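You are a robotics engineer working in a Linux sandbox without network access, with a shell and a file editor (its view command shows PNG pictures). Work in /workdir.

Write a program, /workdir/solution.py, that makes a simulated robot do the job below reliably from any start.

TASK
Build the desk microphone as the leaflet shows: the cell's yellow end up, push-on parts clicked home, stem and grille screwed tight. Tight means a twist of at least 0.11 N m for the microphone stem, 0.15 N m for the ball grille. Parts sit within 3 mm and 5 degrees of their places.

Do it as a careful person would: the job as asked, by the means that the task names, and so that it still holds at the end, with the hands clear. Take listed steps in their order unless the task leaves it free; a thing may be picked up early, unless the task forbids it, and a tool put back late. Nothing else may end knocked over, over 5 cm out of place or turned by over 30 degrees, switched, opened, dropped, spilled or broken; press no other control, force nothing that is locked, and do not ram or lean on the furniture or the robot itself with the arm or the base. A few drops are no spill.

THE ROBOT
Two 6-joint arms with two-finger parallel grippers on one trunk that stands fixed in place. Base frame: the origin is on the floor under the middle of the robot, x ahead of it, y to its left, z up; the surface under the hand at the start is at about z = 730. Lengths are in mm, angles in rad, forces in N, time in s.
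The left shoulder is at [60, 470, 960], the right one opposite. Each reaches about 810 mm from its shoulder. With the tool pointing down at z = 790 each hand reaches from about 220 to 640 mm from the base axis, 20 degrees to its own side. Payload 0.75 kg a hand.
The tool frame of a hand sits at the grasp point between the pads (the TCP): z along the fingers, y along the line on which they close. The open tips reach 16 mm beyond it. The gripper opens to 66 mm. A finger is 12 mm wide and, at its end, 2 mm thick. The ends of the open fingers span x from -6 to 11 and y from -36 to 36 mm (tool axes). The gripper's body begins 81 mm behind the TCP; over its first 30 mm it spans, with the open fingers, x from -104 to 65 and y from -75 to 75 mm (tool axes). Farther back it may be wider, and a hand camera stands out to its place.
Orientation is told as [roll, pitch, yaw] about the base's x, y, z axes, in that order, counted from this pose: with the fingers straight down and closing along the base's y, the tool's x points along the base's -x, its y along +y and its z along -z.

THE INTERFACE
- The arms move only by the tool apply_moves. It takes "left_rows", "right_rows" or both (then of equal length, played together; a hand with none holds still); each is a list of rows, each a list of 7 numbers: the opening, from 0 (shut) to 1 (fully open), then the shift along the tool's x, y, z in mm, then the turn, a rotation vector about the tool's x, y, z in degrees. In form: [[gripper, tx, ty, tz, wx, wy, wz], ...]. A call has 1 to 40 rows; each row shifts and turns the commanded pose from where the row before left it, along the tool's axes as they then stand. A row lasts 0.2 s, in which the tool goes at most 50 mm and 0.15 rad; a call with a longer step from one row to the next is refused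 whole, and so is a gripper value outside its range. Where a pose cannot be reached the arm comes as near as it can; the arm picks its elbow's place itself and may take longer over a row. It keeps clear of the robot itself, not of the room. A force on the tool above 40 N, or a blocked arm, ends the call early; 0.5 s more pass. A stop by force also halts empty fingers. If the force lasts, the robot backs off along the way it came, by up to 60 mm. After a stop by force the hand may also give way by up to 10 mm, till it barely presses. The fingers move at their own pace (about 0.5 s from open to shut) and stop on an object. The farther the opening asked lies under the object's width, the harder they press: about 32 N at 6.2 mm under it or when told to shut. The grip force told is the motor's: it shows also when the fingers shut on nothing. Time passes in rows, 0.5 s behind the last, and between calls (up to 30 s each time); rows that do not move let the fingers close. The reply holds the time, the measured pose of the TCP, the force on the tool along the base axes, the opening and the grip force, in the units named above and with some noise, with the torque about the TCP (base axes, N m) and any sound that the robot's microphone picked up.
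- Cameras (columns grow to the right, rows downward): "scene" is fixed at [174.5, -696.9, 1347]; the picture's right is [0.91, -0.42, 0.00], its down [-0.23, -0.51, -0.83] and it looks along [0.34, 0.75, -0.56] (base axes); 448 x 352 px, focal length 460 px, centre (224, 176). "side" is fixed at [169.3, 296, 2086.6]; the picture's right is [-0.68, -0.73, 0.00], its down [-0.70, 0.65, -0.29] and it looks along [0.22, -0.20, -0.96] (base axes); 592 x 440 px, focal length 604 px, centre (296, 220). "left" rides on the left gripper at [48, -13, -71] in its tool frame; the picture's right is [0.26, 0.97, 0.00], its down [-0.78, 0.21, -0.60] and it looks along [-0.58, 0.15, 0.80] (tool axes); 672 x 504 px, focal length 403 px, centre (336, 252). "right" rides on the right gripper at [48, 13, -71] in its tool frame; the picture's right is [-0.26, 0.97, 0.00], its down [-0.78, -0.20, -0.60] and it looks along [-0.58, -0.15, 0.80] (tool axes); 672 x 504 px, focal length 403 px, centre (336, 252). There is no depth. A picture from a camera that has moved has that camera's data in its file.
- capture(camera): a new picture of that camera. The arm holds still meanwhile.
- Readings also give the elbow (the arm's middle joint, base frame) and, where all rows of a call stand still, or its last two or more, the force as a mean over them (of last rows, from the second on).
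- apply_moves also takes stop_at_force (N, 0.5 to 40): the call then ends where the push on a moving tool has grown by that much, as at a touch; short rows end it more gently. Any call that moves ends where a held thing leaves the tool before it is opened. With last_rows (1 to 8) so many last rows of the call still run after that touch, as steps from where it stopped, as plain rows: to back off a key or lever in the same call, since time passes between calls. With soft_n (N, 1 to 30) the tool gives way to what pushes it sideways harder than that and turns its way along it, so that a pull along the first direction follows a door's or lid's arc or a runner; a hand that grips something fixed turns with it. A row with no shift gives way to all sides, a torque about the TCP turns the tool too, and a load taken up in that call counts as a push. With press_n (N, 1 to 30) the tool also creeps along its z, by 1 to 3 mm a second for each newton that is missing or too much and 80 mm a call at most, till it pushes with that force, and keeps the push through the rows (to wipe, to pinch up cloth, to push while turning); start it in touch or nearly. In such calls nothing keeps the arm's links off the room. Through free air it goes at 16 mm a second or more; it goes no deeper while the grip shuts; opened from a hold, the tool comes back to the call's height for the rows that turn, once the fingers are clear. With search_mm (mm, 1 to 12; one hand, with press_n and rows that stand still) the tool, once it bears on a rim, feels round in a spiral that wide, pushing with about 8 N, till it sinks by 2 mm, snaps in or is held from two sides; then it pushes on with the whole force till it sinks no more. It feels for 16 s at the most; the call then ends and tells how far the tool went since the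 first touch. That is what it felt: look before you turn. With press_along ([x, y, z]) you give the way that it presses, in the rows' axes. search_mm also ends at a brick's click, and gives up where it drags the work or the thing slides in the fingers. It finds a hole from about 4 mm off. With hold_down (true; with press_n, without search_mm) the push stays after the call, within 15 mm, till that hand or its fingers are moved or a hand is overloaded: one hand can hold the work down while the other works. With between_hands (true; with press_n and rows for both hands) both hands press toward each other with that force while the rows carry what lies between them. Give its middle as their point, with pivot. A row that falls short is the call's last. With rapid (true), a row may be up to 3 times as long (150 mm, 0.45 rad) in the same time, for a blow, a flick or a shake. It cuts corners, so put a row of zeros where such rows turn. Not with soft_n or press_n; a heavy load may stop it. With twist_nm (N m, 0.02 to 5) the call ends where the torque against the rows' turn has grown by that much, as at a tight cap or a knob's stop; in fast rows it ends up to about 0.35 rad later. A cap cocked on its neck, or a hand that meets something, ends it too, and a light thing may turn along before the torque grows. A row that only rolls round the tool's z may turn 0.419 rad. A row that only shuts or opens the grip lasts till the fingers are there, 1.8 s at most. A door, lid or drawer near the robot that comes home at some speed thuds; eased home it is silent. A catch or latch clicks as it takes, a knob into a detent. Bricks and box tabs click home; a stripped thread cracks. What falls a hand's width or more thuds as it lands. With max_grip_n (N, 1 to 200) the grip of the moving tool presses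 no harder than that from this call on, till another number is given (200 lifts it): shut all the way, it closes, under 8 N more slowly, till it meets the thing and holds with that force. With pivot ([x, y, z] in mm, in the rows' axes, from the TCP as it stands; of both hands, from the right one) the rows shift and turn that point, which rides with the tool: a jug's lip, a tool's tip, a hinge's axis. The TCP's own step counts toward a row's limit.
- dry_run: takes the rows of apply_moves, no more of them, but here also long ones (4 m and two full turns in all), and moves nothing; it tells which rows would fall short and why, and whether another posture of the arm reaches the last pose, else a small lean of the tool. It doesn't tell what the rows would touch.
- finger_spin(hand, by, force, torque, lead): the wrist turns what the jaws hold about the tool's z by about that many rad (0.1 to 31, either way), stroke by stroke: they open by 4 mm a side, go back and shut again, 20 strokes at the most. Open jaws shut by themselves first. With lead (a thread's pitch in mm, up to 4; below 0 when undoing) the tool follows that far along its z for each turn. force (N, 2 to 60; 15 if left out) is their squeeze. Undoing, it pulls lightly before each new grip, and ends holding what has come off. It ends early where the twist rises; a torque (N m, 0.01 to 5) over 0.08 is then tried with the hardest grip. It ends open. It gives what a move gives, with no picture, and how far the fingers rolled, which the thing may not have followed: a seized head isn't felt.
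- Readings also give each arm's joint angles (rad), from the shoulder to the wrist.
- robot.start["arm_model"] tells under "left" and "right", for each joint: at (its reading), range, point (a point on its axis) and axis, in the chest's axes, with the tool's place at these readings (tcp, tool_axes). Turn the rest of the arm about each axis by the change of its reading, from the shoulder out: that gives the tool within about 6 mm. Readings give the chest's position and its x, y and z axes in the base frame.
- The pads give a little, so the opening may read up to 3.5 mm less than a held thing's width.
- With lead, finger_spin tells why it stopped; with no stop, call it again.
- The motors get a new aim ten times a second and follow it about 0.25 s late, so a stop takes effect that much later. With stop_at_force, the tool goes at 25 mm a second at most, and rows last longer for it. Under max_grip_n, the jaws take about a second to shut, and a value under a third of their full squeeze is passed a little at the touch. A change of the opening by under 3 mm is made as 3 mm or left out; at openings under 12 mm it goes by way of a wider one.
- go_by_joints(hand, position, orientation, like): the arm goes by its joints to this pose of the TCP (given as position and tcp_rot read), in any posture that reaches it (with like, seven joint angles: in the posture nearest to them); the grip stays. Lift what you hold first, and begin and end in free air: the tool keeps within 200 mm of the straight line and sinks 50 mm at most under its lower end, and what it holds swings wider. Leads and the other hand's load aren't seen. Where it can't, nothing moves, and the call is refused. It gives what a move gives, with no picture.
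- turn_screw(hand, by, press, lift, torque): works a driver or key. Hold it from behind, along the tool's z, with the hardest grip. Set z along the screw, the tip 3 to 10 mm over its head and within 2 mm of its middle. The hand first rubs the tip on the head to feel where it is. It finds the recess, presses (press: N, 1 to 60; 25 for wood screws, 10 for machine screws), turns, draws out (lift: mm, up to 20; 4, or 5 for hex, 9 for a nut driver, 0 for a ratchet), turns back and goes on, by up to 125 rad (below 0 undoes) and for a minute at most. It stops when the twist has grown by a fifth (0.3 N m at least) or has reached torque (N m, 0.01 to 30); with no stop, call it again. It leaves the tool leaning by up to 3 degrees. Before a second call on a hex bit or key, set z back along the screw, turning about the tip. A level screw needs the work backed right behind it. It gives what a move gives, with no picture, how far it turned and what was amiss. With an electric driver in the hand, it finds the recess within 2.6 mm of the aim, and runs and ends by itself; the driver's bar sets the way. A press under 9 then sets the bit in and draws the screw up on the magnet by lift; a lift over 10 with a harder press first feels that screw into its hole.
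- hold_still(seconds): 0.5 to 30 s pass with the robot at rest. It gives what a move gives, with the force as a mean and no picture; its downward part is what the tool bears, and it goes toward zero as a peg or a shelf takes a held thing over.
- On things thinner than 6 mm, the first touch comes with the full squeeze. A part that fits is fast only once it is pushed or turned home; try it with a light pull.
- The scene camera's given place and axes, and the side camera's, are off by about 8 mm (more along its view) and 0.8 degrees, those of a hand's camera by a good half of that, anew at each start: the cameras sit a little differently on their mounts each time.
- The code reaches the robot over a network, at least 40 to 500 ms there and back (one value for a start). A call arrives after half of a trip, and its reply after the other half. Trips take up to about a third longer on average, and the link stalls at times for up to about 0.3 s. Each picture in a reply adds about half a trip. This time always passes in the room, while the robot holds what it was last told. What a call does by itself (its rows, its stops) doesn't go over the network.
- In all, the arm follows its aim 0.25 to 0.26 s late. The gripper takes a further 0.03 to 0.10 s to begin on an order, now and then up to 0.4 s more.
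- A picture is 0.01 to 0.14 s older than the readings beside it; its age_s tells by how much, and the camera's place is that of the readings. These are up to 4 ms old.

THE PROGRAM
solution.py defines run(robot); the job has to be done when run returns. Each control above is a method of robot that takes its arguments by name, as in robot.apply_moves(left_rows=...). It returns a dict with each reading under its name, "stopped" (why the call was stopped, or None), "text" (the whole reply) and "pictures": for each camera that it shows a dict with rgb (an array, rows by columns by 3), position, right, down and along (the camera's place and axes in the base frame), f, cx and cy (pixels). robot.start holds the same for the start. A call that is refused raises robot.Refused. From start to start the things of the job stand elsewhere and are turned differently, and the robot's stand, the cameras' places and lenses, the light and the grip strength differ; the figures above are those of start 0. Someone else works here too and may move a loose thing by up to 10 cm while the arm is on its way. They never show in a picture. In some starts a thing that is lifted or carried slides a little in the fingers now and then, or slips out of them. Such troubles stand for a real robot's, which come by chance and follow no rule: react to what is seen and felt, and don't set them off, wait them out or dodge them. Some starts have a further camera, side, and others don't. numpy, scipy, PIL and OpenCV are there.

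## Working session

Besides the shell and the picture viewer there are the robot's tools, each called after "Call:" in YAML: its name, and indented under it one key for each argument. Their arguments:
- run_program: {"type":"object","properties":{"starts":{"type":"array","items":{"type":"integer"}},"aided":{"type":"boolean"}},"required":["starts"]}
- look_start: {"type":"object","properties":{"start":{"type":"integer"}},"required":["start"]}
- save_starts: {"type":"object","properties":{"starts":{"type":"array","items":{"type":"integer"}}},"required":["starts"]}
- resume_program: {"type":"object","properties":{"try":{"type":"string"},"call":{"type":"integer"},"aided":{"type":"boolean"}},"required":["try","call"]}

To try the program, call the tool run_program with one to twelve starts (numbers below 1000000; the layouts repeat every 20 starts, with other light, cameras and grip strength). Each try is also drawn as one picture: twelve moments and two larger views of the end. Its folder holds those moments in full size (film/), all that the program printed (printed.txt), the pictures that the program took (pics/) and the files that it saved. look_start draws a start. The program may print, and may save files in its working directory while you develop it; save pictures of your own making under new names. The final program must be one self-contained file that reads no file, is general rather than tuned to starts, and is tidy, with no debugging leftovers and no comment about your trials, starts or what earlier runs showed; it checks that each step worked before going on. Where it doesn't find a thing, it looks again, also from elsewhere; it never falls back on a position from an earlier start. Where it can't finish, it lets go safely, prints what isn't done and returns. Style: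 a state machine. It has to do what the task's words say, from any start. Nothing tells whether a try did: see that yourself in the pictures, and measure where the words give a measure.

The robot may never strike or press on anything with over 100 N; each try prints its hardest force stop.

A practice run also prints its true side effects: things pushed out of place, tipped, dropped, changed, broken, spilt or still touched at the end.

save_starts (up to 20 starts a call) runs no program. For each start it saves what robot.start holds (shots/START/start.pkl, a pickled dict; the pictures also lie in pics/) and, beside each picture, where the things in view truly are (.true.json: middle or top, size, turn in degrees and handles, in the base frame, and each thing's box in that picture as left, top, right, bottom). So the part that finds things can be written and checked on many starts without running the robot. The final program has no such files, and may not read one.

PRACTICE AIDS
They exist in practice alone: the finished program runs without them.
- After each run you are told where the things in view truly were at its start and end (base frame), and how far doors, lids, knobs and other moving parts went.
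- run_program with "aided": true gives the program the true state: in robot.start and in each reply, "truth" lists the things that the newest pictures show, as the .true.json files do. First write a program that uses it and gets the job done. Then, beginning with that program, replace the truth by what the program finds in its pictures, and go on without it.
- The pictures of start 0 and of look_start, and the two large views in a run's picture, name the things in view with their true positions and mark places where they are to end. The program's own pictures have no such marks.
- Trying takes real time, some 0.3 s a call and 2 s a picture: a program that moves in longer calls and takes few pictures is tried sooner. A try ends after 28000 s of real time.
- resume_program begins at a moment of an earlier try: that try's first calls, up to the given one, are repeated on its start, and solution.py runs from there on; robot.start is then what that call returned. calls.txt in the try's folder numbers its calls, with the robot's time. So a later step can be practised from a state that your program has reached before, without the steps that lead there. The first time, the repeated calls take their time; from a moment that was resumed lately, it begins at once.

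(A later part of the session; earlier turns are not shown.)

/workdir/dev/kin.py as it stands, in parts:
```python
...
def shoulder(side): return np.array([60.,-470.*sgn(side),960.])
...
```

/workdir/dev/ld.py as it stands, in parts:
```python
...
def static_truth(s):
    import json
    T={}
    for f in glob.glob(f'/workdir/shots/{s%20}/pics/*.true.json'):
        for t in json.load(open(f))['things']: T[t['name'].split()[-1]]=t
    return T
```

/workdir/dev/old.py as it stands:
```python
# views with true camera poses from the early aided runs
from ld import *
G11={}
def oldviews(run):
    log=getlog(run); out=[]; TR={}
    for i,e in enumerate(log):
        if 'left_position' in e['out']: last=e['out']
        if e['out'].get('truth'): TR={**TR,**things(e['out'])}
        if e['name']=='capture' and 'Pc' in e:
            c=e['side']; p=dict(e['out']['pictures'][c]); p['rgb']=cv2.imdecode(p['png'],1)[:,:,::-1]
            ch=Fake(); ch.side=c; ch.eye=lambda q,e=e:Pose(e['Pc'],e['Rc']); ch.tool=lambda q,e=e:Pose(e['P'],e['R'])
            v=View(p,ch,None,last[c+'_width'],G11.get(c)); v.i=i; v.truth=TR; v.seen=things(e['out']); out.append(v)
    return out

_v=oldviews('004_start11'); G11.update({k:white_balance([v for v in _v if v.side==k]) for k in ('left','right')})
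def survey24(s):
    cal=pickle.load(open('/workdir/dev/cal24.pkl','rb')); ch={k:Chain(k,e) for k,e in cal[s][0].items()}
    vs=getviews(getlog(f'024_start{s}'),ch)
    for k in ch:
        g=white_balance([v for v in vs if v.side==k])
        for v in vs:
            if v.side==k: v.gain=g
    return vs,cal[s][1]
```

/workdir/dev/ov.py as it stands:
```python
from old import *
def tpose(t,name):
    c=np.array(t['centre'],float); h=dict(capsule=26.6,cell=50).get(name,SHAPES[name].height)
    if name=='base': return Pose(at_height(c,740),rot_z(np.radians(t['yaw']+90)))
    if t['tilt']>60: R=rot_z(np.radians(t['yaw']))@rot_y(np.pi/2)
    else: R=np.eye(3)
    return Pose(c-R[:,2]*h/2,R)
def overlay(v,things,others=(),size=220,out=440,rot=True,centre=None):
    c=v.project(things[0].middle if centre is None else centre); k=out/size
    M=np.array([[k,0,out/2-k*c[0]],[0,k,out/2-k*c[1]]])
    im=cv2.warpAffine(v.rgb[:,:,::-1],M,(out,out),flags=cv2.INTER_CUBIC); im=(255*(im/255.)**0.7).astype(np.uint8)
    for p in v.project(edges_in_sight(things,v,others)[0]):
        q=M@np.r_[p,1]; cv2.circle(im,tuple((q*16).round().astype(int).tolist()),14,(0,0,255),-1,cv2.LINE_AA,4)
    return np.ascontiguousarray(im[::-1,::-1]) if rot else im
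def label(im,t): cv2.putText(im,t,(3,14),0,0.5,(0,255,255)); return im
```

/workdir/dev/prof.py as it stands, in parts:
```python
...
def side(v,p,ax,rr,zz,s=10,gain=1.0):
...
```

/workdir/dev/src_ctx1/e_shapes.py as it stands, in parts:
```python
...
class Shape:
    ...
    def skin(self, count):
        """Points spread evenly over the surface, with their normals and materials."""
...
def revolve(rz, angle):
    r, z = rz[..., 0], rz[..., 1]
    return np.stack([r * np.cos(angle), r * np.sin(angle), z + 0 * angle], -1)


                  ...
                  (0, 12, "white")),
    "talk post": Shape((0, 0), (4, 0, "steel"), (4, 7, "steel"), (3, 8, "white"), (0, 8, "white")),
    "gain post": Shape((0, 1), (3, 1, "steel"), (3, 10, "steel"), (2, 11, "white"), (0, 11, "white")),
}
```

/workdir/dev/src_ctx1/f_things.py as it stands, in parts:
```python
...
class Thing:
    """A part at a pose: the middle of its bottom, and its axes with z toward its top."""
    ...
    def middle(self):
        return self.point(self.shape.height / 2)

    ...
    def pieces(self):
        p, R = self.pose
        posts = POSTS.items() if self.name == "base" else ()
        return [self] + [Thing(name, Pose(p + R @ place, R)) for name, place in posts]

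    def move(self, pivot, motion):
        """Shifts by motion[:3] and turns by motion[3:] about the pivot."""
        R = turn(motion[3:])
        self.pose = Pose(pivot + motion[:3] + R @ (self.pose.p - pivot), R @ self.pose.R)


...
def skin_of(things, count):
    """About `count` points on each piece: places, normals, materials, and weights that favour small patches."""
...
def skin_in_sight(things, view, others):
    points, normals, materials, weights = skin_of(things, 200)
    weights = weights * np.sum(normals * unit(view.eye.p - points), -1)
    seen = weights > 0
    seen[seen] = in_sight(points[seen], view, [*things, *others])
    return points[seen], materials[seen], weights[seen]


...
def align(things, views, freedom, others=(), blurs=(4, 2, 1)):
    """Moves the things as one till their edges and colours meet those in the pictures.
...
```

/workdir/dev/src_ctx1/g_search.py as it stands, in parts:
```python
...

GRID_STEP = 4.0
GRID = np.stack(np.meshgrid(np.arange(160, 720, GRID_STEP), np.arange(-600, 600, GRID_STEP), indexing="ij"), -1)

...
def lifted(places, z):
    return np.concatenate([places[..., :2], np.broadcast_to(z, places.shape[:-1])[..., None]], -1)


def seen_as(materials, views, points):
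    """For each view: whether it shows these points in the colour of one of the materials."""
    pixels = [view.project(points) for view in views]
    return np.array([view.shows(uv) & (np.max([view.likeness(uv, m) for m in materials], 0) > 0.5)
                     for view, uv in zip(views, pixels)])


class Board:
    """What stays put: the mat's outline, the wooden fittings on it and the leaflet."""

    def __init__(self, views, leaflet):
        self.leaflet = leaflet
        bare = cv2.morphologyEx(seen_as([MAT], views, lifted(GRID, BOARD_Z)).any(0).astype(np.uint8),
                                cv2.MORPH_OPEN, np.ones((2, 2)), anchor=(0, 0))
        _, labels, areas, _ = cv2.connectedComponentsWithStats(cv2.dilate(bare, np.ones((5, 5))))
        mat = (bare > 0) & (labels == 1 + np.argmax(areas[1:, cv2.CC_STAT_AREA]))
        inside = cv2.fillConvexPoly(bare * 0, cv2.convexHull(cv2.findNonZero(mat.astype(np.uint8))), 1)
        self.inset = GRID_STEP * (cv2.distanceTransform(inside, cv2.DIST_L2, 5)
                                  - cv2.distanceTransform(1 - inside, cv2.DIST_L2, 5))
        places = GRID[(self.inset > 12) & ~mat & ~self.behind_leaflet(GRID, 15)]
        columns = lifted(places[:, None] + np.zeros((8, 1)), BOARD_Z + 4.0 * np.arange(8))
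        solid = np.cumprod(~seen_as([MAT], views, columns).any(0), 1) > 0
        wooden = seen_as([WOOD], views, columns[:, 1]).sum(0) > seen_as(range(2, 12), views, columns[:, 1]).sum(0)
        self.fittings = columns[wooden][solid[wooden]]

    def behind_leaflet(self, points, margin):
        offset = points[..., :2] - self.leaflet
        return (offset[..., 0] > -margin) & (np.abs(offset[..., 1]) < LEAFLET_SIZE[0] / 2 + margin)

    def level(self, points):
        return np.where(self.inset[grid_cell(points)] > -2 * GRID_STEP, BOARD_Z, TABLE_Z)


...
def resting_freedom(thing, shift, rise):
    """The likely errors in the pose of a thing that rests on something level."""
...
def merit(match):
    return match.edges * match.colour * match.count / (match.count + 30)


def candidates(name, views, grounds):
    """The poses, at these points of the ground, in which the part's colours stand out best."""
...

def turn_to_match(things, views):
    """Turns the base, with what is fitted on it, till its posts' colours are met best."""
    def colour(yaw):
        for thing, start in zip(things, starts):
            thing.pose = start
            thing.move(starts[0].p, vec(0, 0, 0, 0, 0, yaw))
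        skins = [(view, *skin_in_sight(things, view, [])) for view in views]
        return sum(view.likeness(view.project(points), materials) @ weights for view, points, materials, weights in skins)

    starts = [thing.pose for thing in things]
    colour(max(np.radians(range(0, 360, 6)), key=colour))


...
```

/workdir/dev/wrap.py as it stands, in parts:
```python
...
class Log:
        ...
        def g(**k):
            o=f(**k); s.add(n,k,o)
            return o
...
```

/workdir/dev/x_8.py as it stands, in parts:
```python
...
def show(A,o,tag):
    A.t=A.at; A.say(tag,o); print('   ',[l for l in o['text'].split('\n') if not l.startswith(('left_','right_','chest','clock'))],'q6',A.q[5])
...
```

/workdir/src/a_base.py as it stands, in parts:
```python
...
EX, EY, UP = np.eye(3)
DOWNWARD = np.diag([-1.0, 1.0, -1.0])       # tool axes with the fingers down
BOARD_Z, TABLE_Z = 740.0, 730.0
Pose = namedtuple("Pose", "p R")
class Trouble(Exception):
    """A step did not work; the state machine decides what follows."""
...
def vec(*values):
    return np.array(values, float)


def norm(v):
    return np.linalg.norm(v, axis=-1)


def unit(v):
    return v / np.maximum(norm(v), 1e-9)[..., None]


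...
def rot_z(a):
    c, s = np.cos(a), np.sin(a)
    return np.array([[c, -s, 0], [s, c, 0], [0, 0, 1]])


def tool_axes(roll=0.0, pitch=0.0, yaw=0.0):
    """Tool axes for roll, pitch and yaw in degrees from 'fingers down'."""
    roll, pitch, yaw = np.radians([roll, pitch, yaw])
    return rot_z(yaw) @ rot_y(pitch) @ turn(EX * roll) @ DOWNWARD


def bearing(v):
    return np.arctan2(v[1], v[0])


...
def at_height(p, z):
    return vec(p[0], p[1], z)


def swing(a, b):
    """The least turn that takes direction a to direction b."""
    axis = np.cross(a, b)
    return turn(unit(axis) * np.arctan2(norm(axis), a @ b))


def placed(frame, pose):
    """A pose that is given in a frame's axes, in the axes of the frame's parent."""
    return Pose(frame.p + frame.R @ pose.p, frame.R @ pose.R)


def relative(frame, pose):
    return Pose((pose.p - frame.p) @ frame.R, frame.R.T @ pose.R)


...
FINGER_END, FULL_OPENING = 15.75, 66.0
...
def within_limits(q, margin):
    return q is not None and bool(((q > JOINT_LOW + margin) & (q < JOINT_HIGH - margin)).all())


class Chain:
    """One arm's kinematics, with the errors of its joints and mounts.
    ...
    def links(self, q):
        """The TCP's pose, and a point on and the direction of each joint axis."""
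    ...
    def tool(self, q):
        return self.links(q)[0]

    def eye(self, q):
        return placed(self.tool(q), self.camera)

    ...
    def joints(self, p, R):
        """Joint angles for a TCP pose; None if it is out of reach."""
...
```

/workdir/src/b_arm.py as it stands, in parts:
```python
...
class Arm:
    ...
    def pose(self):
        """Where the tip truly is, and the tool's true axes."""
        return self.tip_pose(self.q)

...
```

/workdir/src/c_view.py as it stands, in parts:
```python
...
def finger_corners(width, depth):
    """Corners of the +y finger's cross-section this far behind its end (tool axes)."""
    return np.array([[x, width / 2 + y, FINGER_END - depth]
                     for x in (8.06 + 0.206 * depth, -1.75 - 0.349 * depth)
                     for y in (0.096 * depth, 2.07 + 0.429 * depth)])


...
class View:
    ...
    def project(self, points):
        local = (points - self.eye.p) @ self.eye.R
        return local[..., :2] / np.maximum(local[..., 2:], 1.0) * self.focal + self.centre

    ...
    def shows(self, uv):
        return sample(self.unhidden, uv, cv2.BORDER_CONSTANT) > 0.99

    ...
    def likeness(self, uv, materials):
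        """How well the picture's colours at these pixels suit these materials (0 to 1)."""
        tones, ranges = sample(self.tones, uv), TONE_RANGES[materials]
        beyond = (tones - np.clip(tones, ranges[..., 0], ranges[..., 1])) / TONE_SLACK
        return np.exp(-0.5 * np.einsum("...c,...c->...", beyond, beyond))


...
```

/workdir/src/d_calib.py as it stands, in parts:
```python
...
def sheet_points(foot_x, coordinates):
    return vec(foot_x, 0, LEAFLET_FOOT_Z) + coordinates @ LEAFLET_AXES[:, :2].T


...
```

```bash
cd /workdir; python - <<'EOF'
p='src/g_search.py'; s=open(p).read()
s=s.replace('''        self.fittings = columns[wooden][solid[wooden]]
''','''        self.fittings = columns[wooden][solid[wooden]]
        sheet = np.stack(np.meshgrid(np.arange(-225, 226, 15) - leaflet[1], np.arange(0, 301, 15)), -1).reshape(-1, 2)
        trunk = list(itertools.product([TRUNK_FRONT], range(-600, 601, 15), TRUNK_LEVELS))
        self.points = np.vstack([self.fittings, sheet_points(leaflet[0], sheet), trunk])
''')
s=s.replace('''GRID_STEP = 4.0
''','''TRUNK_FRONT, TRUNK_LEVELS = 175.0, (770.0, 800.0, 833.0)
LEAST_MERIT = {"base": 0.25, "cap": 0.22, "knob": 0.25, "stem": 0.12, "barrel": 0.13,
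               "cell": 0.22, "ring": 0.22, "capsule": 0.17, "grille": 0.12}
GRID_STEP = 4.0
''')
s=s.replace('''"""What stays put: the mat's outline, the wooden fittings on it and the leaflet."""''','''"""What stays put: the mat's outline, the wooden fittings on it, the leaflet and the robot's trunk."""''')
i=s.index('def turn_to_match')
s=s[:i]+'''def turn_to_match(things, views, pivot):
    """Turns the base, with what is fitted on it, about a point till its colours are met best."""
    def colour(yaw):
        for thing, start in zip(things, starts):
            thing.pose = start
            thing.move(pivot, vec(0, 0, 0, 0, 0, yaw))
        skins = [(view, *skin_in_sight(things, view, [])) for view in views]
        return sum(view.likeness(view.project(points), materials) @ weights
                   for view, points, materials, weights in skins) / (sum(skin[3].sum() for skin in skins) + 1e-6)

    starts = [thing.pose for thing in things]
    colour(max(np.radians(range(0, 360, 5)), key=colour))


def likely_grounds(name, views, board, others):
    """The points of the mat, the table or the base over which the part's colours show."""
    grounds = lifted(GRID, board.level(GRID))
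    shape, front = SHAPES[name], GRID[board.inset > 0, 0].min()
    for other in others:
        gap = norm((grounds - other.middle)[..., :2]) - other.shape.radius
        if other.name == "base":
            grounds[gap < -5, 2] = other.point(other.shape.height)[2]
        else:
            grounds[gap < 0, 2] = 0
    own = seen_as(set(shape.materials), views, grounds + UP * min(shape.radius, shape.height) * 0.8).sum(0)
    shown = np.sum([view.shows(view.project(grounds)) for view in views], 0)
    likely = cv2.dilate((3 * own > shown).astype(np.uint8), np.ones((9, 9) if name == "ring" else (3, 3))) > 0
    likely &= ~board.behind_leaflet(GRID, 0) & (board.inset > -130) & (GRID[..., 0] > front - 25)
    return grounds[likely & (grounds[..., 2] > 0)]


def search(name, views, board, others, guess=None, reach=np.inf):
    """Looks for a resting part, within reach of where it is guessed to be; None if nothing matches."""
    def rate(thing, shift, blurs):
        if name == "base":
            turn_to_match([thing], views, thing.middle)
        match = align([thing], views, resting_freedom(thing, shift, 2), others, blurs)
        return merit(match) * (1 + 0.15 * thing.pose.R[2, 2])

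    grounds = likely_grounds(name, views, board, others)
    if guess:
        grounds = grounds[norm((grounds - guess.middle)[:, :2]) < reach]
    things = list(itertools.islice(candidates(name, views, grounds), 2 if name == "base" else 6))
    things += [Thing(name, guess.pose)] if guess else []
    things = sorted(things, key=lambda thing: -rate(thing, 3, (3, 1.5)))[:2]
    if things and abs(things[0].pose.R[2, 2]) < 0.5:
        things.append(Thing(name, things[0].pose))
        things[-1].move(things[-1].middle, vec(0, 0, 0, 0, 0, np.pi))
    rating, best = max(((rate(thing, 1.5, (2, 1)), thing) for thing in things),
                       key=lambda entry: entry[0], default=(0, None))
    return best if rating > LEAST_MERIT[name] else None
'''
open(p,'w').write(s)
EOF
cat > src/h_space.py <<'EOF'


# -------------------------------------------------------------- free space

FOREARM_RADIUS = 45.0
PARK = (250, 420, 1020, 0, 0, -15)


def left_or_mirrored(arm, x, y, z, roll, pitch, yaw):
    """The joints for a TCP pose given for the left arm, which the right one mirrors."""
    mirror = -arm.chain.sign
    return arm.chain.joints(vec(x, mirror * y, z), tool_axes(mirror * roll, pitch, mirror * yaw))


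def segment_distance(points, a, b):
    share = np.sum((points - a) * (b - a), -1) / (norm(b - a) ** 2 + 1e-9)
    return norm(points - a - np.clip(share, 0, 1)[..., None] * (b - a))


def hand_corners(opening):
    """The corners of convex solids that enclose the fingers, the camera, the gripper and the wrist."""
    fingers = np.vstack([finger_corners(opening, depth) * (1, side, 1) for depth in (0, 97) for side in (1, -1)])
    boxes = (((28, 70), (-36, 36), (-100, -57)), ((-104, 65), (-75, 75), (-150, -81)),
             ((-50, 50), (-50, 50), (-245, -150)))
    return [fingers, *(np.array(list(itertools.product(*box)), float) for box in boxes)]


def prism_corners(thing):
    ends = [revolve(vec(thing.shape.radius * 1.05, z), np.arange(8) * np.pi / 4) for z in (0, thing.shape.height)]
    return thing.pose.p + np.vstack(ends) @ thing.pose.R.T


def arm_points(arm, rolls=(0,)):
    """Points on an arm's hand, at these further rolls of the wrist, and on its forearm."""
    (p, R), joints, _ = arm.chain.links(arm.q)
    hand = np.vstack([np.linspace(a, b, 4) for corners in hand_corners(arm.width)
                      for a, b in itertools.combinations(corners[ConvexHull(corners).vertices], 2)])
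    forearm = np.linspace(joints[2], joints[3], 10)[:, None] + FOREARM_RADIUS * np.vstack([np.eye(3), -np.eye(3)])
    return np.vstack([*(p + hand @ (R @ rot_z(roll)).T for roll in rolls), *forearm])


def strain(q):
    """How badly a posture lends itself to fine steering."""
    if not within_limits(q, 0.2) or q[2] < 0.7 or q[4] < 0.3:
        return np.inf
    return 6 * max(0, 1.2 - q[2]) ** 2 + 4 * max(0, 0.8 - q[4]) ** 2 + 0.15 * q[3] ** 2 + 0.03 * q[5] ** 2


class Space:
    """The room that an arm has among some points, at an opening of its fingers and with what they hold."""

    def __init__(self, chain, points, opening, held=None):
        self.chain, self.points = chain, points
        self.corners = hand_corners(opening) + ([prism_corners(held)] if held else [])
        self.planes = [np.unique(ConvexHull(corners).equations.round(5), axis=0) for corners in self.corners]

    def clearance(self, q, skim=0.0):
        """The least gap; the fingers and what they hold may be nearer to the mat by `skim`."""
        (p, R), joints, _ = self.chain.links(q)
        local = (self.points - p) @ R
        local = local[norm(local + 70 * UP) < 240]
        gaps = [np.min(np.max(local @ planes[:, :3].T + planes[:, 3], 1), initial=99) for planes in self.planes]
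        heights = [p[2] + np.min(corners @ R[2]) - BOARD_Z + allowance
                   for corners, allowance in zip(self.corners, (skim, 0, 0, 0, skim))]
        return min(*gaps, *heights, segment_distance(self.points, joints[2], joints[3]).min() - FOREARM_RADIUS)

    def posture(self, points, tip, R, yaws=range(0, 360, 15)):
        """The least cost, and its tool axes, of putting the tip at these points with R turned by a yaw."""
        options = []
        for axes in (rot_z(yaw) @ R for yaw in np.radians(yaws)):
            postures = [self.chain.joints(p - axes @ tip, axes) for p in points]
            options.append((max(map(strain, postures)), axes, postures))
        best = (np.inf, R)
        for cost, axes, postures in sorted(options, key=lambda option: option[0]):
            if cost >= best[0]:
                break
            gap = min(self.clearance(q, 35) for q in postures)
            cost += 3 * max(0, 1 - gap / 25) ** 2 if gap > 3 else np.inf
            best = min(best, (cost, axes), key=lambda option: option[0])
        return best

    def raised(self, q, height):
        """The posture with the same tool axes higher up, drawn toward the shoulder if need be."""
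        p, R = self.chain.tool(q)
        for pull in range(0, 200, 20):
            higher = self.chain.joints(p + UP * height + pull * unit(at_height(self.chain.shoulder - p, 0)), R)
            if within_limits(higher, 0.05) and higher[2] > min(q[2], 0.7) - 0.05 and norm(higher - q) < 1.5:
                return higher
        return q

    def route(self, start, end, park):
        """Joint stops of the shortest way, of a few raised ones, that keeps its distance."""
        def shortfall(stops):
            worst = 0.0
            for a, b in zip([start, *stops], stops):
                for q in np.linspace(a, b, int(np.abs(b - a) @ vec(22, 22, 16, 9, 9, 5)) + 2)[1:]:
                    p = self.chain.tool(q).p
                    wanted = min(30, *(gap + norm(p - place) / 4 for gap, place in ends)) - 5
                    worst = max(worst, wanted - self.clearance(q))
                    if worst > least:
                        return worst
            return worst

        ends = [(self.clearance(q), self.chain.tool(q).p) for q in (start, end)]
        least, best = 12.0, None
        for via in ([], [park]):
            for up, down in sorted(itertools.product((0, 50, 110, 180), repeat=2), key=sum):
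                stops = [self.raised(start, up)] * (up > 0) + via + [self.raised(end, down)] * (down > 0) + [end]
                lack = shortfall(stops)
                if lack <= 0:
                    return stops
                if lack < least:
                    least, best = lack, stops
        if best is None:
            raise Trouble(f"the {self.chain.side} arm has no clear way")
        return best
EOF
cat > src/i_plan.py <<'EOF'


# ---------------------------------------------------------------- planning

# The parts in the leaflet's order.  Levels are those of a part's bottom over its carrier's: where
# it meets the carrier, where it rests once it is led in, and where it is home.  Grips are heights
# on the part, for taking it standing and lying; the finger ends go past them by `bite`.  `slant`
# is the most, in degrees, that the hand may lean while it fits the part.
Part = namedtuple("Part", "carrier place meets rests home grips bite slant fixing")
PARTS = {
    "cap": Part("base", POSTS["talk post"][:2], 32.0, 26.0, 25.0, (9, 9), 5, 52, "click"),
    "knob": Part("base", POSTS["gain post"][:2], 35.3, 26.8, 25.5, (9, 9), 5, 52, "click"),
    "stem": Part("base", POSTS["stud"][:2], 36.0, 29.0, 24.0, (51, 48), 6, 6, "screw"),
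    "barrel": Part("stem", (0, 0), 72.0, 65.0, 60.0, (69, 48), 5, 6, "click"),
    "cell": Part("barrel", (0, 0), 87.0, 57.0, 44.0, (37, 38), 4, 52, "drop"),
    "ring": Part("barrel", (0, 0), 94.0, 60.0, 60.0, (7, 7), 3.5, 37, "drop"),
    "capsule": Part("barrel", (0, 0), 94.0, 81.5, 81.0, (16, 15), 5, 52, "click"),
    "grille": Part("barrel", (0, 0), 109.5, 74.2, 70.0, (31.7, 31.7), 7, 6, "screw"),
}
BASE_RADIUS, FINGER_ROOM = SHAPES["base"].radius, 16.0

Grasp = namedtuple("Grasp", "cost arm point R tip opening")
Place = namedtuple("Place", "cost kind point R")         # where the grip goes: "seat", "stand" or "lay"
NOWHERE = Place(np.inf, None, None, None)


def cheapest(options, default=None):
    return min((option for option in options if option.cost < np.inf), key=lambda o: o.cost, default=default)


def slant(held):
    """How far, in degrees, the hand leans when the thing in it is upright."""
    return np.degrees(np.arccos(-held.pose.R[2, 2]))


def righting(held, direction=UP):
    """Tool axes, of yaw zero, that point the held thing's top in a direction."""
    return swing(DOWNWARD @ held.pose.R[:, 2], direction) @ DOWNWARD


class World:
    """Where things are, and what follows from that for grasps, places and ways."""

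    def __init__(self, arms, board):
        self.arms, self.board = arms, board
        self.things, self.fitted, self.berth = {}, ["base"], None

    @property
    def assembly(self):
        return [self.things[name] for name in self.fitted]

    @property
    def stud(self):
        return self.things["base"].pieces[1].pose.p

    def besides(self, *names):
        return [thing for name, thing in self.things.items() if name not in names]

    def partner(self, arm):
        return self.arms[1 - self.arms.index(arm)]

    def seat(self, name, level):
        """The pose of a part that is at this level over its place."""
        part = PARTS[name]
        return placed(self.things[part.carrier].pose, Pose(vec(*part.place, level), np.eye(3)))

    def mount(self, name):
        self.things[name] = Thing(name, self.seat(name, PARTS[name].home))
        self.fitted = self.fitted + [name]

    def foreseen(self, name):
        """The world as it will be when this part's turn has come."""
        world = copy.copy(self)
        world.things = {key: Thing(key, thing.pose) for key, thing in self.things.items()}
        for thing in world.assembly:
            thing.move(self.berth, np.r_[at_height(self.berth - self.stud, 0), 0, 0, 0])
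        for earlier in itertools.takewhile(lambda other: other != name, PARTS):
            if earlier not in world.fitted:
                world.mount(earlier)
        return world

    def points(self, *without, axis=None):
        """Points on all obstacles, leaving out the named things and what lies about an upright axis."""
        clouds = [skin_of([thing], 400 if thing.name == "base" else 100)[0] for thing in self.besides(*without)]
        points = np.vstack([self.board.points, *clouds])
        return points if axis is None else points[norm((points - axis)[:, :2]) > 30]

    def space(self, arm, **leaving_out):
        points = np.vstack([self.points(**leaving_out), arm_points(self.partner(arm))])
        return Space(arm.chain, points, arm.width, arm.held)

    def grasps(self, thing):
        """The ways to take a thing: for each arm and lean, the best yaw."""
        part, axis, points = PARTS[thing.name], thing.pose.R[:, 2], self.points(thing.name)
        lying = abs(axis[2]) < 0.5
        point = thing.point(part.grips[int(lying)])
        room = point[2] - prism_corners(thing)[:, 2].min()
        leans = (25, 40, -40, 0) if lying else (0, -15, -25, -35, 20) if axis[2] > 0 else (40, -40)
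        for arm, lean, spare in itertools.product(self.arms, leans, (FINGER_ROOM, 9)):
            opening = min(2 * thing.shape.radius + spare, FULL_OPENING)
            space, angle = Space(arm.chain, points, opening), np.radians(lean)
            bite = min(part.bite, (room - 1.5 - 5 * abs(np.sin(angle))) / np.cos(angle))
            tip = vec(1 if part.fixing == "screw" and not lying else 3, 0, FINGER_END - bite)
            for yaws in ([[np.degrees(bearing(axis * end))] for end in (1, -1)] if lying else [range(0, 360, 15)]):
                cost, R = space.posture([point, point + 40 * UP], tip, tool_axes(pitch=lean), yaws)
                yield Grasp(cost + 0.4 * (lean / 35) ** 2 + 0.1 * (FINGER_ROOM - spare), arm, point, R, tip, opening)

    def plan(self, thing, kinds=("seat", "stand", "lay")):
        """The grasp that gets a thing furthest along, with the whole cost; None if there is none."""
        best, sequels = None, {}
        for grasp in sorted(self.grasps(thing), key=lambda grasp: grasp.cost):
            limit = best.cost if best else np.inf
            if grasp.cost >= limit:
                break
            held = Thing(thing.name, relative(Pose(grasp.point - grasp.R @ grasp.tip, grasp.R), thing.pose))
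            place = self.destination(grasp.arm, held, grasp.tip, kinds, limit - grasp.cost, sequels)
            best = cheapest([grasp._replace(cost=grasp.cost + place.cost), *filter(None, [best])])
        return best

    def destination(self, arm, held, tip, kinds, limit=np.inf, sequels=None):
        """The best place for a thing held at `tip`: its seat, or a spot to take it from anew."""
        name, part, shape = held.name, PARTS[held.name], held.shape
        grip, opening = (tip - held.pose.p) @ held.pose.R[:, 2], min(2 * shape.radius + FINGER_ROOM, FULL_OPENING)
        best, sequels = NOWHERE, {} if sequels is None else sequels
        if "seat" in kinds and slant(held) < part.slant:
            points = [self.seat(name, level + grip).p for level in (part.rests, part.meets + 20)]
            space = Space(arm.chain, self.points(name, axis=points[0]), opening)
            cost, R = space.posture(points, tip, righting(held))
            best = Place(cost, "seat", points[0], R)
        axis = DOWNWARD @ held.pose.R[:, 2]
        level = vec(np.copysign(0.97, axis[0]), 0, np.clip(axis[2], -0.26, 0.26) * (axis[2] < -0.7))
        for kind, penalty, direction, height in (("stand", 3, UP, grip), ("lay", 12, unit(level), shape.radius + 2)):
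            if kind not in kinds or axis @ direction < 0.3 or min(best.cost, limit) < penalty:
                continue
            space = Space(arm.chain, self.points(name), opening)
            for nuisance, spot in self.spots(arm, held):
                if penalty + nuisance >= min(best.cost, limit):
                    break
                cost, R = space.posture([spot + UP * height, spot + UP * (height + 40)], tip, righting(held, direction))
                cost += penalty + nuisance
                if kind == "stand" and cost < min(best.cost, limit):
                    if tuple(spot) not in sequels:
                        sequels[tuple(spot)] = self.foreseen(name).plan(Thing(name, Pose(spot, np.eye(3))), ["seat"])
                    cost += sequels[tuple(spot)].cost if sequels[tuple(spot)] else np.inf
                best = cheapest([best, Place(cost, kind, spot + UP * height, R)], NOWHERE)
        return best

    def spots(self, arm, thing):
        """Free places on the mat, well apart, with the nuisance of using each, least first."""
        places, base = GRID[::3, ::3][self.board.inset[::3, ::3] > 35], self.things["base"].pose.p[:2]
        gap = cKDTree(self.points(thing.name)[:, :2]).query(places)[0] - thing.shape.radius
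        lane = segment_distance(places, base, base + (self.berth - self.stud)[:2]) - thing.shape.radius
        reaches = [norm(places - other.chain.shoulder[:2]) for other in self.arms]
        apart = norm(places - self.berth[:2])
        nuisance = (np.maximum(0, 80 - gap) / 40) ** 2 + np.abs(apart - 170) / 150 \
            + np.maximum(0, reaches[self.arms.index(arm)] - 520) / 150 + np.maximum(0, np.min(reaches, 0) - 480) / 50
        usable, chosen = (gap > 25) & (lane > BASE_RADIUS + 28) & (apart > 115), []
        for i in sorted(np.flatnonzero(usable), key=lambda i: nuisance[i]):
            if len(chosen) < 24 and all(norm(places[i] - spot[:2]) > 45 for _, spot in chosen):
                chosen.append((nuisance[i], at_height(places[i], BOARD_Z)))
        return chosen

    def in_lane(self, points, shifts):
        """For each shift of the base, whether it would come near any of these points."""
        base, points = self.things["base"].pose.p[:2], points[:, None, :2]
        near = segment_distance(points, base, base + shifts[:, :2]) < BASE_RADIUS + 20
        return (near & (np.sum((points - base) * shifts[:, :2], -1) > 0)).any(0)

    def choose_berth(self):
        """Where the stud is to be, so that one hand can stand upright over it and the other can help."""
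        centres = GRID[::2, ::2][(self.board.inset[::2, ::2] >= BASE_RADIUS) & (GRID[::2, ::2, 0] > TRUNK_FRONT + 85)]
        shifts = np.vstack([np.zeros(2), centres - self.things["base"].pose.p[:2]])
        studs = self.stud[:2] + shifts
        near, far = np.sort([norm(studs - arm.chain.shoulder[:2]) for arm in self.arms], 0)
        shifts, studs, near, far = (values[(near < 525) & (far < 660)] for values in (shifts, studs, near, far))
        cost = np.maximum(0, near - 495) / 25 + np.maximum(0, far - 540) / 60 + norm(shifts) / 300
        cost += np.where(self.in_lane(self.board.fittings, shifts), np.inf, 0.5 * (norm(shifts) > 0))
        for thing in self.besides(*self.fitted):
            cost += 1.5 * self.in_lane(skin_of([thing], 60)[0], shifts)
            cost += np.clip((130 - norm(studs - thing.middle[:2])) / 60, 0, 0.5)
        if not np.isfinite(cost).any():
            raise Trouble("there is no place for the base within reach of both hands")
        self.berth = at_height(studs[np.argmin(cost)], self.stud[2])

    def blocker(self):
        """A loose part that is in the base's way, or could not be taken once the base is at its berth."""
        for thing in sorted(self.besides(*self.fitted), key=lambda thing: list(PARTS).index(thing.name)):
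            crowded = norm((thing.middle - self.berth)[:2]) < 160
            if (self.in_lane(skin_of([thing], 60)[0], (self.berth - self.stud)[None])[0]
                    or crowded and self.foreseen(thing.name).plan(thing) is None):
                return thing.name
        return None
EOF
cat > dev/t.py <<'EOF'
from ov import *
class FA:
    def __init__(s,side):
        s.side=side; s.chain=Chain(side); s.width=66; s.held=None; s.q=left_or_mirrored(s,*PARK)
def truth_world(s):
    T=static_truth(s); b=np.array(T['base']['centre'][:2]).round()
    B=Board.__new__(Board); B.leaflet=b+(123,0)
    B.inset=np.minimum(np.minimum(GRID[...,0]-(b[0]-210),b[0]+320-GRID[...,0]),380-abs(GRID[...,1]-b[1]))
    B.fittings=np.array([[b[0]-60+i,b[1]-180+j,z] for i in range(-24,25,4) for j in range(-24,25,4) for z in (740,752,764)],float)
    sheet = np.stack(np.meshgrid(np.arange(-225, 226, 15) - B.leaflet[1], np.arange(0, 301, 15)), -1).reshape(-1, 2)
    trunk = list(itertools.product([TRUNK_FRONT], range(-600, 601, 15), TRUNK_LEVELS))
    B.points = np.vstack([B.fittings, sheet_points(B.leaflet[0], sheet), trunk])
    W=World([FA('left'),FA('right')],B)
    for n in ['base',*PARTS]:
        if n in T: W.things[n]=Thing(n,tpose(T[n],n))
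    return W
def carry(W,n,kinds):
    t0=time.time(); t=W.things[n]; g=W.plan(t,kinds)
    if g is None: print('   ',n,'NO PLAN'); return None
    held=Thing(n,relative(Pose(g.point-g.R@g.tip,g.R),t.pose)); pl=W.destination(g.arm,held,g.tip,kinds)
    q=g.arm.chain.joints(g.point-g.R@g.tip,g.R); q2=g.arm.chain.joints(pl.point-pl.R@g.tip,pl.R)
    W.things[n]=Thing(n,placed(Pose(pl.point-pl.R@g.tip,pl.R),held.pose))
    s=f'{n}:{g.arm.side[0]}{np.degrees(np.arccos(-g.R[2,2])):.0f}>{pl.kind}'+(f'{pl.point[:2].round()}' if pl.kind!='seat' else '')+f' c{g.cost:.1f} t{time.time()-t0:.1f}'
    print('   ',s, q,q2) if V else print(s,end=' | ')
    return pl.kind
V=len(sys.argv)>2
if __name__=='__main__':
  for s in eval(sys.argv[1]):
    W=truth_world(s); W.choose_berth(); print('\n',s,'stud',W.stud[:2].round(),'->',W.berth[:2].round(),[round(norm((W.berth-a.chain.shoulder)[:2])) for a in W.arms])
    for k in range(6):
        n=W.blocker()
        if not n or not carry(W,n,('stand','lay')): break
    W=W.foreseen('cap'); print('DRAG',end=' ')
    for n in PARTS:
        for k in range(4):
            r=carry(W,n,('seat','stand','lay'))
            if r in (None,'seat'): break
        W.mount(n)
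EOF
cp dev/t.py dev/plansim.py; cd dev; time python plansim.py "range(20)" 2>&1 | cut -c1-420
```

```text
 0 stud [495.  50.] -> [358.  72.] [497, 619]
cap:l0>stand[460. 204.] c4.1 t5.6 | barrel:l25>stand[328. 240.] c3.9 t0.3 | DRAG cap:l0>seat c0.9 t0.3 | knob:l0>seat c0.7 t0.3 | stem:l25>stand[448. 216.] c4.0 t0.5 | stem:l0>seat c0.0 t0.1 | barrel:l0>seat c0.0 t0.1 | cell:r35>seat c0.6 t0.3 | ring:r25>seat c1.5 t0.7 | capsule:r35>seat c0.8 t0.7 |     grille NO PLAN

 1 stud [ 445. -100.] -> [342.  64.] [494, 604]
DRAG cap:l0>seat c0.9 t0.4 | knob:l0>seat c0.7 t0.2 | stem:l25>stand[436. 204.] c5.0 t0.4 | stem:l0>seat c0.0 t0.1 | barrel:l40>stand[292. 228.] c3.8 t0.5 | barrel:l0>seat c0.0 t0.1 | cell:r25>seat c0.5 t0.3 | ring:r25>seat c0.5 t0.1 | capsule:l15>seat c0.4 t0.6 |     grille NO PLAN

 2 stud [445. -50.] -> [310. -40.] [568, 497]
cell:r0>stand[ 256. -204.] c3.3 t0.8 | DRAG cap:l15>seat c1.2 t0.3 | knob:l20>seat c1.8 t0.3 | stem:l0>lay[364. 120.] c12.4 t0.1 | stem:l0>lay[364. 120.] c12.0 t0.1 | stem:l0>lay[364. 120.] c12.0 t0.1 | stem:l0>lay[364. 120.] c12.0 t0.1 | barrel:l0>lay[364. 120.] c12.0 t2.5 | barrel:l0>lay[364. 120.] c12.0 t2.1 | barrel:l0>lay[364. 120.] c12.0 t2.1 | barrel:l0>lay[364. 120.] c12.0 t2.0 | cell:r0>seat c0.2 t0.1 | ring
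 3 stud [495. -50.] -> [358. -48.] [598, 517]
cap:r0>stand[ 304. -216.] c4.3 t4.9 | DRAG cap:r20>seat c1.0 t0.4 | knob:l15>seat c0.8 t0.2 | stem:l0>lay[304. 108.] c12.3 t2.4 | stem:l0>lay[304. 108.] c12.0 t1.8 | stem:l0>lay[304. 108.] c12.0 t1.8 | stem:l0>lay[304. 108.] c12.0 t1.8 | barrel:l0>lay[388. 120.] c12.0 t0.1 | barrel:l0>lay[388. 120.] c12.0 t0.1 | barrel:l0>lay[388. 120.] c12.0 t0.1 | barrel:l0>lay[388. 120.] c12.0 t0.1 | cell:r20>seat c0.3 t0.3 | ring
 4 stud [ 445. -100.] -> [310. -40.] [568, 497]
DRAG cap:l15>seat c1.0 t0.2 | knob:l0>seat c0.7 t0.2 | stem:l25>stand[256. 120.] c6.1 t1.5 | stem:l0>seat c0.9 t0.1 | barrel:l40>stand[256.  72.] c7.1 t3.7 | barrel:r0>seat c1.4 t1.7 | cell:l25>seat c0.3 t0.1 | ring:r0>seat c0.2 t0.2 | capsule:r20>seat c0.2 t0.1 | grille:r0>seat c0.2 t0.1 | 
 5 stud [445.   0.] -> [310. -40.] [568, 497]
DRAG cap:r0>seat c1.3 t0.5 | knob:l20>seat c2.1 t0.4 | stem:l25>lay[436. 168.] c12.9 t0.1 | stem:l40>stand[256. 216.] c5.5 t3.7 | stem:l0>seat c1.0 t0.1 | barrel:l0>lay[364. 120.] c12.1 t0.1 | barrel:l0>lay[364. 120.] c12.0 t0.1 | barrel:l0>lay[364. 120.] c12.0 t0.1 | barrel:l0>lay[364. 120.] c12.0 t0.1 | cell:r0>seat c0.1 t0.1 | ring:r15>seat c0.1 t0.2 | capsule:r0>seat c0.0 t0.2 | grille:r0>seat c0.1 t0.1 | 
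 6 stud [495. 100.] -> [358.  72.] [497, 619]
DRAG cap:l20>seat c1.2 t0.4 | knob:l0>seat c0.7 t0.3 | stem:l25>stand[376. 240.] c4.1 t0.6 | stem:l0>seat c0.0 t0.1 | barrel:l0>lay[448. 216.] c13.0 t0.1 | barrel:l25>stand[328. 240.] c4.7 t0.6 | barrel:l0>seat c0.0 t0.1 | cell:r35>seat c0.9 t0.6 | ring:r25>seat c0.7 t0.5 | capsule:r35>seat c0.6 t0.1 |     grille NO PLAN

 7 stud [395. 100.] -> [286. 104.] [430, 617]
DRAG cap:l20>seat c1.1 t0.4 | knob:l20>seat c0.8 t0.3 | stem:l25>lay[412. 216.] c12.3 t0.1 | stem:l25>stand[412. 264.] c4.5 t0.8 | stem:l0>seat c0.0 t0.1 | barrel:l25>lay[340. 264.] c12.2 t0.1 | barrel:l0>lay[388. 240.] c12.1 t0.1 | barrel:l0>lay[388. 240.] c12.0 t0.1 | barrel:l0>lay[388. 240.] c12.0 t0.1 | cell:r35>seat c0.7 t0.7 | ring:r25>seat c0.7 t0.9 | capsule:r35>seat c1.2 t1.3 | grille:l0>seat c0.1 t0.5 | 
 8 stud [445. 100.] -> [310.  80.] [463, 604]
cap:l20>stand[268. 240.] c4.4 t7.1 | DRAG cap:l20>seat c1.1 t0.4 | knob:l20>seat c0.8 t0.2 | stem:l25>lay[364. 240.] c12.2 t0.1 | stem:l0>lay[412. 216.] c12.1 t0.1 | stem:l0>lay[412. 216.] c12.0 t0.1 | stem:l0>lay[412. 216.] c12.0 t0.1 | barrel:l40>stand[304. 252.] c4.7 t0.7 | barrel:l0>seat c0.0 t0.1 | cell:r25>seat c0.6 t0.6 | ring:l15>seat c0.4 t1.6 | capsule:r25>seat c0.5 t1.0 |     grille NO PLAN

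 9 stud [495. -50.] -> [358. -72.] [619, 497]
DRAG cap:l25>seat c1.5 t2.1 | knob:l25>seat c1.3 t0.1 | stem:l40>stand[304.  48.] c6.4 t2.7 | stem:r0>seat c1.0 t1.3 | barrel:l40>stand[304.  48.] c6.6 t3.5 | barrel:r0>seat c1.2 t1.6 | cell:r0>seat c0.2 t0.1 | ring:r15>seat c2.6 t0.4 | capsule:l35>seat c0.6 t0.5 | grille:r0>seat c0.2 t0.1 | 
 10 stud [445. 100.] -> [310.  80.] [463, 604]
DRAG cap:l20>seat c1.0 t0.3 | knob:l20>seat c1.0 t0.3 | stem:l25>stand[364. 240.] c5.2 t0.9 | stem:l0>seat c0.0 t0.1 | barrel:l40>stand[364. 240.] c5.8 t0.4 | barrel:l0>seat c0.0 t0.1 | cell:l15>seat c0.3 t0.5 | ring:r25>seat c0.4 t1.3 |     capsule NO PLAN
    grille NO PLAN

 11 stud [445.   0.] -> [310. -40.] [568, 497]
DRAG cap:l20>seat c1.1 t0.2 | knob:l0>seat c0.8 t0.4 | stem:l40>stand[304. 132.] c5.6 t2.4 | stem:l0>seat c0.9 t0.1 | barrel:l0>lay[364. 120.] c12.1 t2.5 | barrel:l0>lay[364. 120.] c12.0 t2.0 | barrel:l0>lay[364. 120.] c12.0 t2.0 | barrel:l0>lay[364. 120.] c12.0 t2.0 | cell:r15>seat c0.1 t0.1 | ring:r0>seat c0.1 t0.1 | capsule:r0>seat c0.0 t0.1 | grille:r0>seat c0.2 t0.2 | 
 12 stud [545.   0.] -> [406. -80.] [650, 521]
knob:r20>stand[ 352. -228.] c4.2 t3.0 | DRAG cap:l25>seat c1.9 t2.1 | knob:r0>seat c0.8 t0.3 | stem:l0>lay[352.  96.] c12.1 t0.1 | stem:l0>lay[352.  96.] c12.1 t0.1 | stem:l0>lay[352.  96.] c12.1 t0.1 | stem:l0>lay[352.  96.] c12.1 t0.1 | barrel:l0>lay[352.  96.] c12.4 t2.2 | barrel:l0>lay[352.  96.] c12.1 t0.1 | barrel:l0>lay[352.  96.] c12.1 t0.1 | barrel:l0>lay[352.  96.] c12.1 t0.1 | cell:r15>seat c0.2 t0.1 | rin
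 13 stud [445. -50.] -> [310. -48.] [575, 490]
DRAG cap:l15>seat c1.1 t2.4 | knob:l15>seat c1.6 t0.4 | stem:l25>stand[280. 120.] c5.4 t4.0 | stem:l0>seat c1.3 t0.1 | barrel:l25>lay[280. 120.] c12.9 t0.1 | barrel:l25>lay[280. 120.] c12.2 t0.1 | barrel:l25>lay[280. 120.] c12.2 t0.1 | barrel:l25>lay[280. 120.] c12.2 t0.1 | cell:r0>seat c0.1 t0.3 | ring:r0>seat c0.2 t0.1 | capsule:r20>seat c0.2 t0.1 | grille:r0>seat c0.1 t0.2 | 
 14 stud [445. -50.] -> [310. -40.] [568, 497]
DRAG cap:l15>seat c1.1 t0.2 | knob:l15>seat c0.9 t0.2 | stem:l40>stand[304. 132.] c5.0 t2.5 | stem:l0>seat c0.9 t0.1 | barrel:l0>lay[364. 120.] c12.1 t2.4 | barrel:l0>lay[364. 120.] c12.0 t2.0 | barrel:l0>lay[364. 120.] c12.0 t2.0 | barrel:l0>lay[364. 120.] c12.0 t2.0 | cell:r0>seat c0.1 t0.1 | ring:r20>seat c0.2 t0.1 | capsule:r0>seat c0.0 t0.1 | grille:r0>seat c2.3 t0.6 | 
 15 stud [445. 100.] -> [310.  40.] [497, 568]
grille:l0>stand[268. 204.] c3.6 t0.7 | DRAG cap:l0>seat c0.9 t0.4 | knob:l20>seat c1.0 t0.4 | stem:l0>lay[388. 192.] c12.0 t0.1 | stem:l0>lay[388. 192.] c12.0 t0.1 | stem:l0>lay[388. 192.] c12.0 t0.1 | stem:l0>lay[388. 192.] c12.0 t0.1 | barrel:l25>stand[388. 192.] c4.2 t0.4 | barrel:l0>seat c0.0 t0.1 | cell:r15>seat c1.9 t0.7 | ring:r15>seat c0.3 t0.5 | capsule:r20>seat c0.3 t0.7 | grille:l0>seat c0.2 t0.1 | 
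 16 stud [445.   0.] -> [310.  40.] [497, 568]
DRAG cap:l20>seat c1.1 t0.3 | knob:l0>seat c0.8 t0.3 | stem:l25>stand[268. 204.] c4.2 t0.5 | stem:l0>seat c0.0 t0.1 | barrel:l40>stand[268. 204.] c4.3 t0.5 | barrel:l0>seat c0.0 t0.1 | cell:r25>seat c0.4 t0.6 | ring:r20>seat c0.3 t0.1 | capsule:r25>seat c1.1 t1.3 |     grille NO PLAN

 17 stud [ 445. -100.] -> [310. -80.] [604, 463]
cap:r0>stand[ 472. -240.] c4.9 t11.0 | capsule:l15>stand[268.  84.] c3.7 t2.1 | DRAG cap:r0>seat c0.9 t0.3 | knob:l15>seat c1.2 t0.3 | stem:l25>stand[256.  36.] c6.2 t2.7 | stem:r0>seat c0.1 t1.2 | barrel:l0>lay[376. 108.] c12.2 t1.7 | barrel:l0>lay[376. 108.] c12.2 t0.1 | barrel:l0>lay[376. 108.] c12.2 t0.1 | barrel:l0>lay[376. 108.] c12.2 t0.1 | cell:l35>seat c0.6 t0.4 | ring:r0>seat c0.0 t0.1 | capsule:r15>seat c0
 18 stud [395. 100.] -> [286.  40.] [486, 558]
    capsule NO PLAN
DRAG cap:l0>seat c0.9 t0.4 | knob:l20>seat c0.8 t0.3 | stem:l25>lay[328. 204.] c14.5 t0.1 | stem:l0>lay[400. 168.] c12.1 t0.1 | stem:l40>stand[256. 204.] c4.8 t0.6 | stem:l0>seat c0.0 t0.1 | barrel:l25>lay[328. 204.] c12.3 t0.1 | barrel:l0>lay[400. 168.] c12.1 t0.1 | barrel:l40>stand[328. 204.] c5.5 t0.3 | barrel:l0>seat c0.0 t0.1 | cell:r15>seat c0.6 t0.8 | ring:r20>seat c0.5 t0.2 |     capsule NO PLAN
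    grille NO PLAN

 19 stud [445. -50.] -> [310. -56.] [582, 484]
DRAG cap:l15>seat c1.1 t2.0 | knob:l0>lay[268. 108.] c12.3 t0.5 | knob:l40>seat c4.9 t0.5 | stem:l25>stand[256.  60.] c6.7 t4.0 | stem:r0>seat c0.7 t1.8 | barrel:l40>stand[256.  60.] c6.4 t4.4 | barrel:r0>seat c0.8 t1.9 | cell:l25>seat c0.3 t0.7 | ring:r0>seat c0.0 t0.3 | capsule:r0>seat c0.1 t0.1 | grille:r0>seat c0.5 t0.5 | 
real	3m42.662s
user	3m40.675s
sys	0m0.364s
```

```bash
cd /workdir; ls src; cat > dev/t.py <<'EOF'
from plansim import *
W=truth_world(2); W.choose_berth(); W=W.foreseen('stem'); t=W.things['stem']
for g in W.grasps(t):
    held=Thing('stem',relative(Pose(g.point-g.R@g.tip,g.R),t.pose))
    if g.arm.side=='left' and g.opening>35: print(g.arm.side,round(g.cost,2),np.degrees(bearing(-g.R[:,0])).round(),round(slant(held)),held.pose.R[:,2])
W=truth_world(11); W.choose_berth(); W=W.foreseen('barrel'); t=W.things['barrel']
for g in W.grasps(t):
    held=Thing('barrel',relative(Pose(g.point-g.R@g.tip,g.R),t.pose))
    if g.arm.side=='left' and g.opening>45:
        print(g.arm.side,round(g.cost,2),np.degrees(bearing(-g.R[:,0])).round(),round(slant(held)),held.pose.R[:,2])
        if g.cost<9 and slant(held)<70:
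            sp=Space(g.arm.chain,W.points('barrel'),48)
            for n,spot in W.spots(g.arm,held)[:12]:
                c,R=sp.posture([spot+UP*48,spot+UP*88],g.tip,righting(held)); f=W.plan(Thing('barrel',Pose(spot,np.eye(3))),['seat'])
                print('     ',round(n,2),spot,round(c,2),f and round(f.cost,2))
EOF
cd dev; python t.py
```

```text
a_base.py
b_arm.py
c_view.py
d_calib.py
e_shapes.py
f_things.py
g_search.py
h_space.py
i_plan.py
left inf -0.0 100 [ 0.37 -0.91  0.17]
left 0.47 66.0 115 [0.91 0.   0.42]
left inf -0.0 105 [ 0.31 -0.91  0.26]
left 1.67 66.0 130 [0.77 0.   0.64]
left 1.13 -114.0 130 [-0.77  0.    0.64]
left inf -0.0 75 [ 0.31 -0.91 -0.26]
left 1.34 -114.0 90 [-1.  0. -0.]
left 0.4 66.0 90 [ 1.  0. -0.]
left 0.25 50.0 65 [-0.91 -0.   -0.42]
      0.01 [364. 120. 740.] 0.73 None
      0.01 [304. 132. 740.] 0.67 None
      0.15 [256. 120. 740.] 0.66 None
      0.27 [340. 168. 740.] 0.69 None
      0.27 [412. 144. 740.] 0.87 None
      0.29 [268. 168. 740.] 0.66 None
      0.49 [304. 204. 740.] 0.66 None
      0.5 [388. 192. 740.] 0.71 None
      0.63 [436. 192. 740.] 0.74 None
      0.67 [412.  96. 740.] 0.88 None
      0.68 [352. 228. 740.] 0.66 None
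      0.75 [256. 216. 740.] 0.66 None
left 0.33 -130.0 115 [0.91 0.   0.42]
left 0.86 50.0 50 [-0.77 -0.   -0.64]
      0.01 [364. 120. 740.] 0.25 None
      0.01 [304. 132. 740.] 0.24 None
      0.15 [256. 120. 740.] 0.24 None
      0.27 [340. 168. 740.] 0.24 None
      0.27 [412. 144. 740.] 0.26 None
      0.29 [268. 168. 740.] 0.25 None
      0.49 [304. 204. 740.] 0.25 None
      0.5 [388. 192. 740.] 0.24 None
      0.63 [436. 192. 740.] 0.25 None
      0.67 [412.  96. 740.] 0.29 None
      0.68 [352. 228. 740.] 0.25 None
      0.75 [256. 216. 740.] 0.26 None
left 0.95 -130.0 130 [0.77 0.   0.64]
left 0.83 50.0 130 [-0.77 -0.    0.64]
left 0.77 -130.0 50 [ 0.77  0.   -0.64]
      0.01 [364. 120. 740.] 0.19 None
      0.01 [304. 132. 740.] 0.05 None
      0.15 [256. 120. 740.] 0.06 None
      0.27 [340. 168. 740.] 0.05 None
      0.27 [412. 144. 740.] 0.23 None
      0.29 [268. 168. 740.] 0.01 None
      0.49 [304. 204. 740.] 0.0 None
      0.5 [388. 192. 740.] 0.07 None
      0.63 [436. 192. 740.] 0.11 None
      0.67 [412.  96. 740.] 0.24 None
      0.68 [352. 228. 740.] 0.01 None
      0.75 [256. 216. 740.] 0.0 None
left 0.09 50.0 90 [-1. -0. -0.]
left 0.14 -130.0 90 [ 1.  0. -0.]
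```

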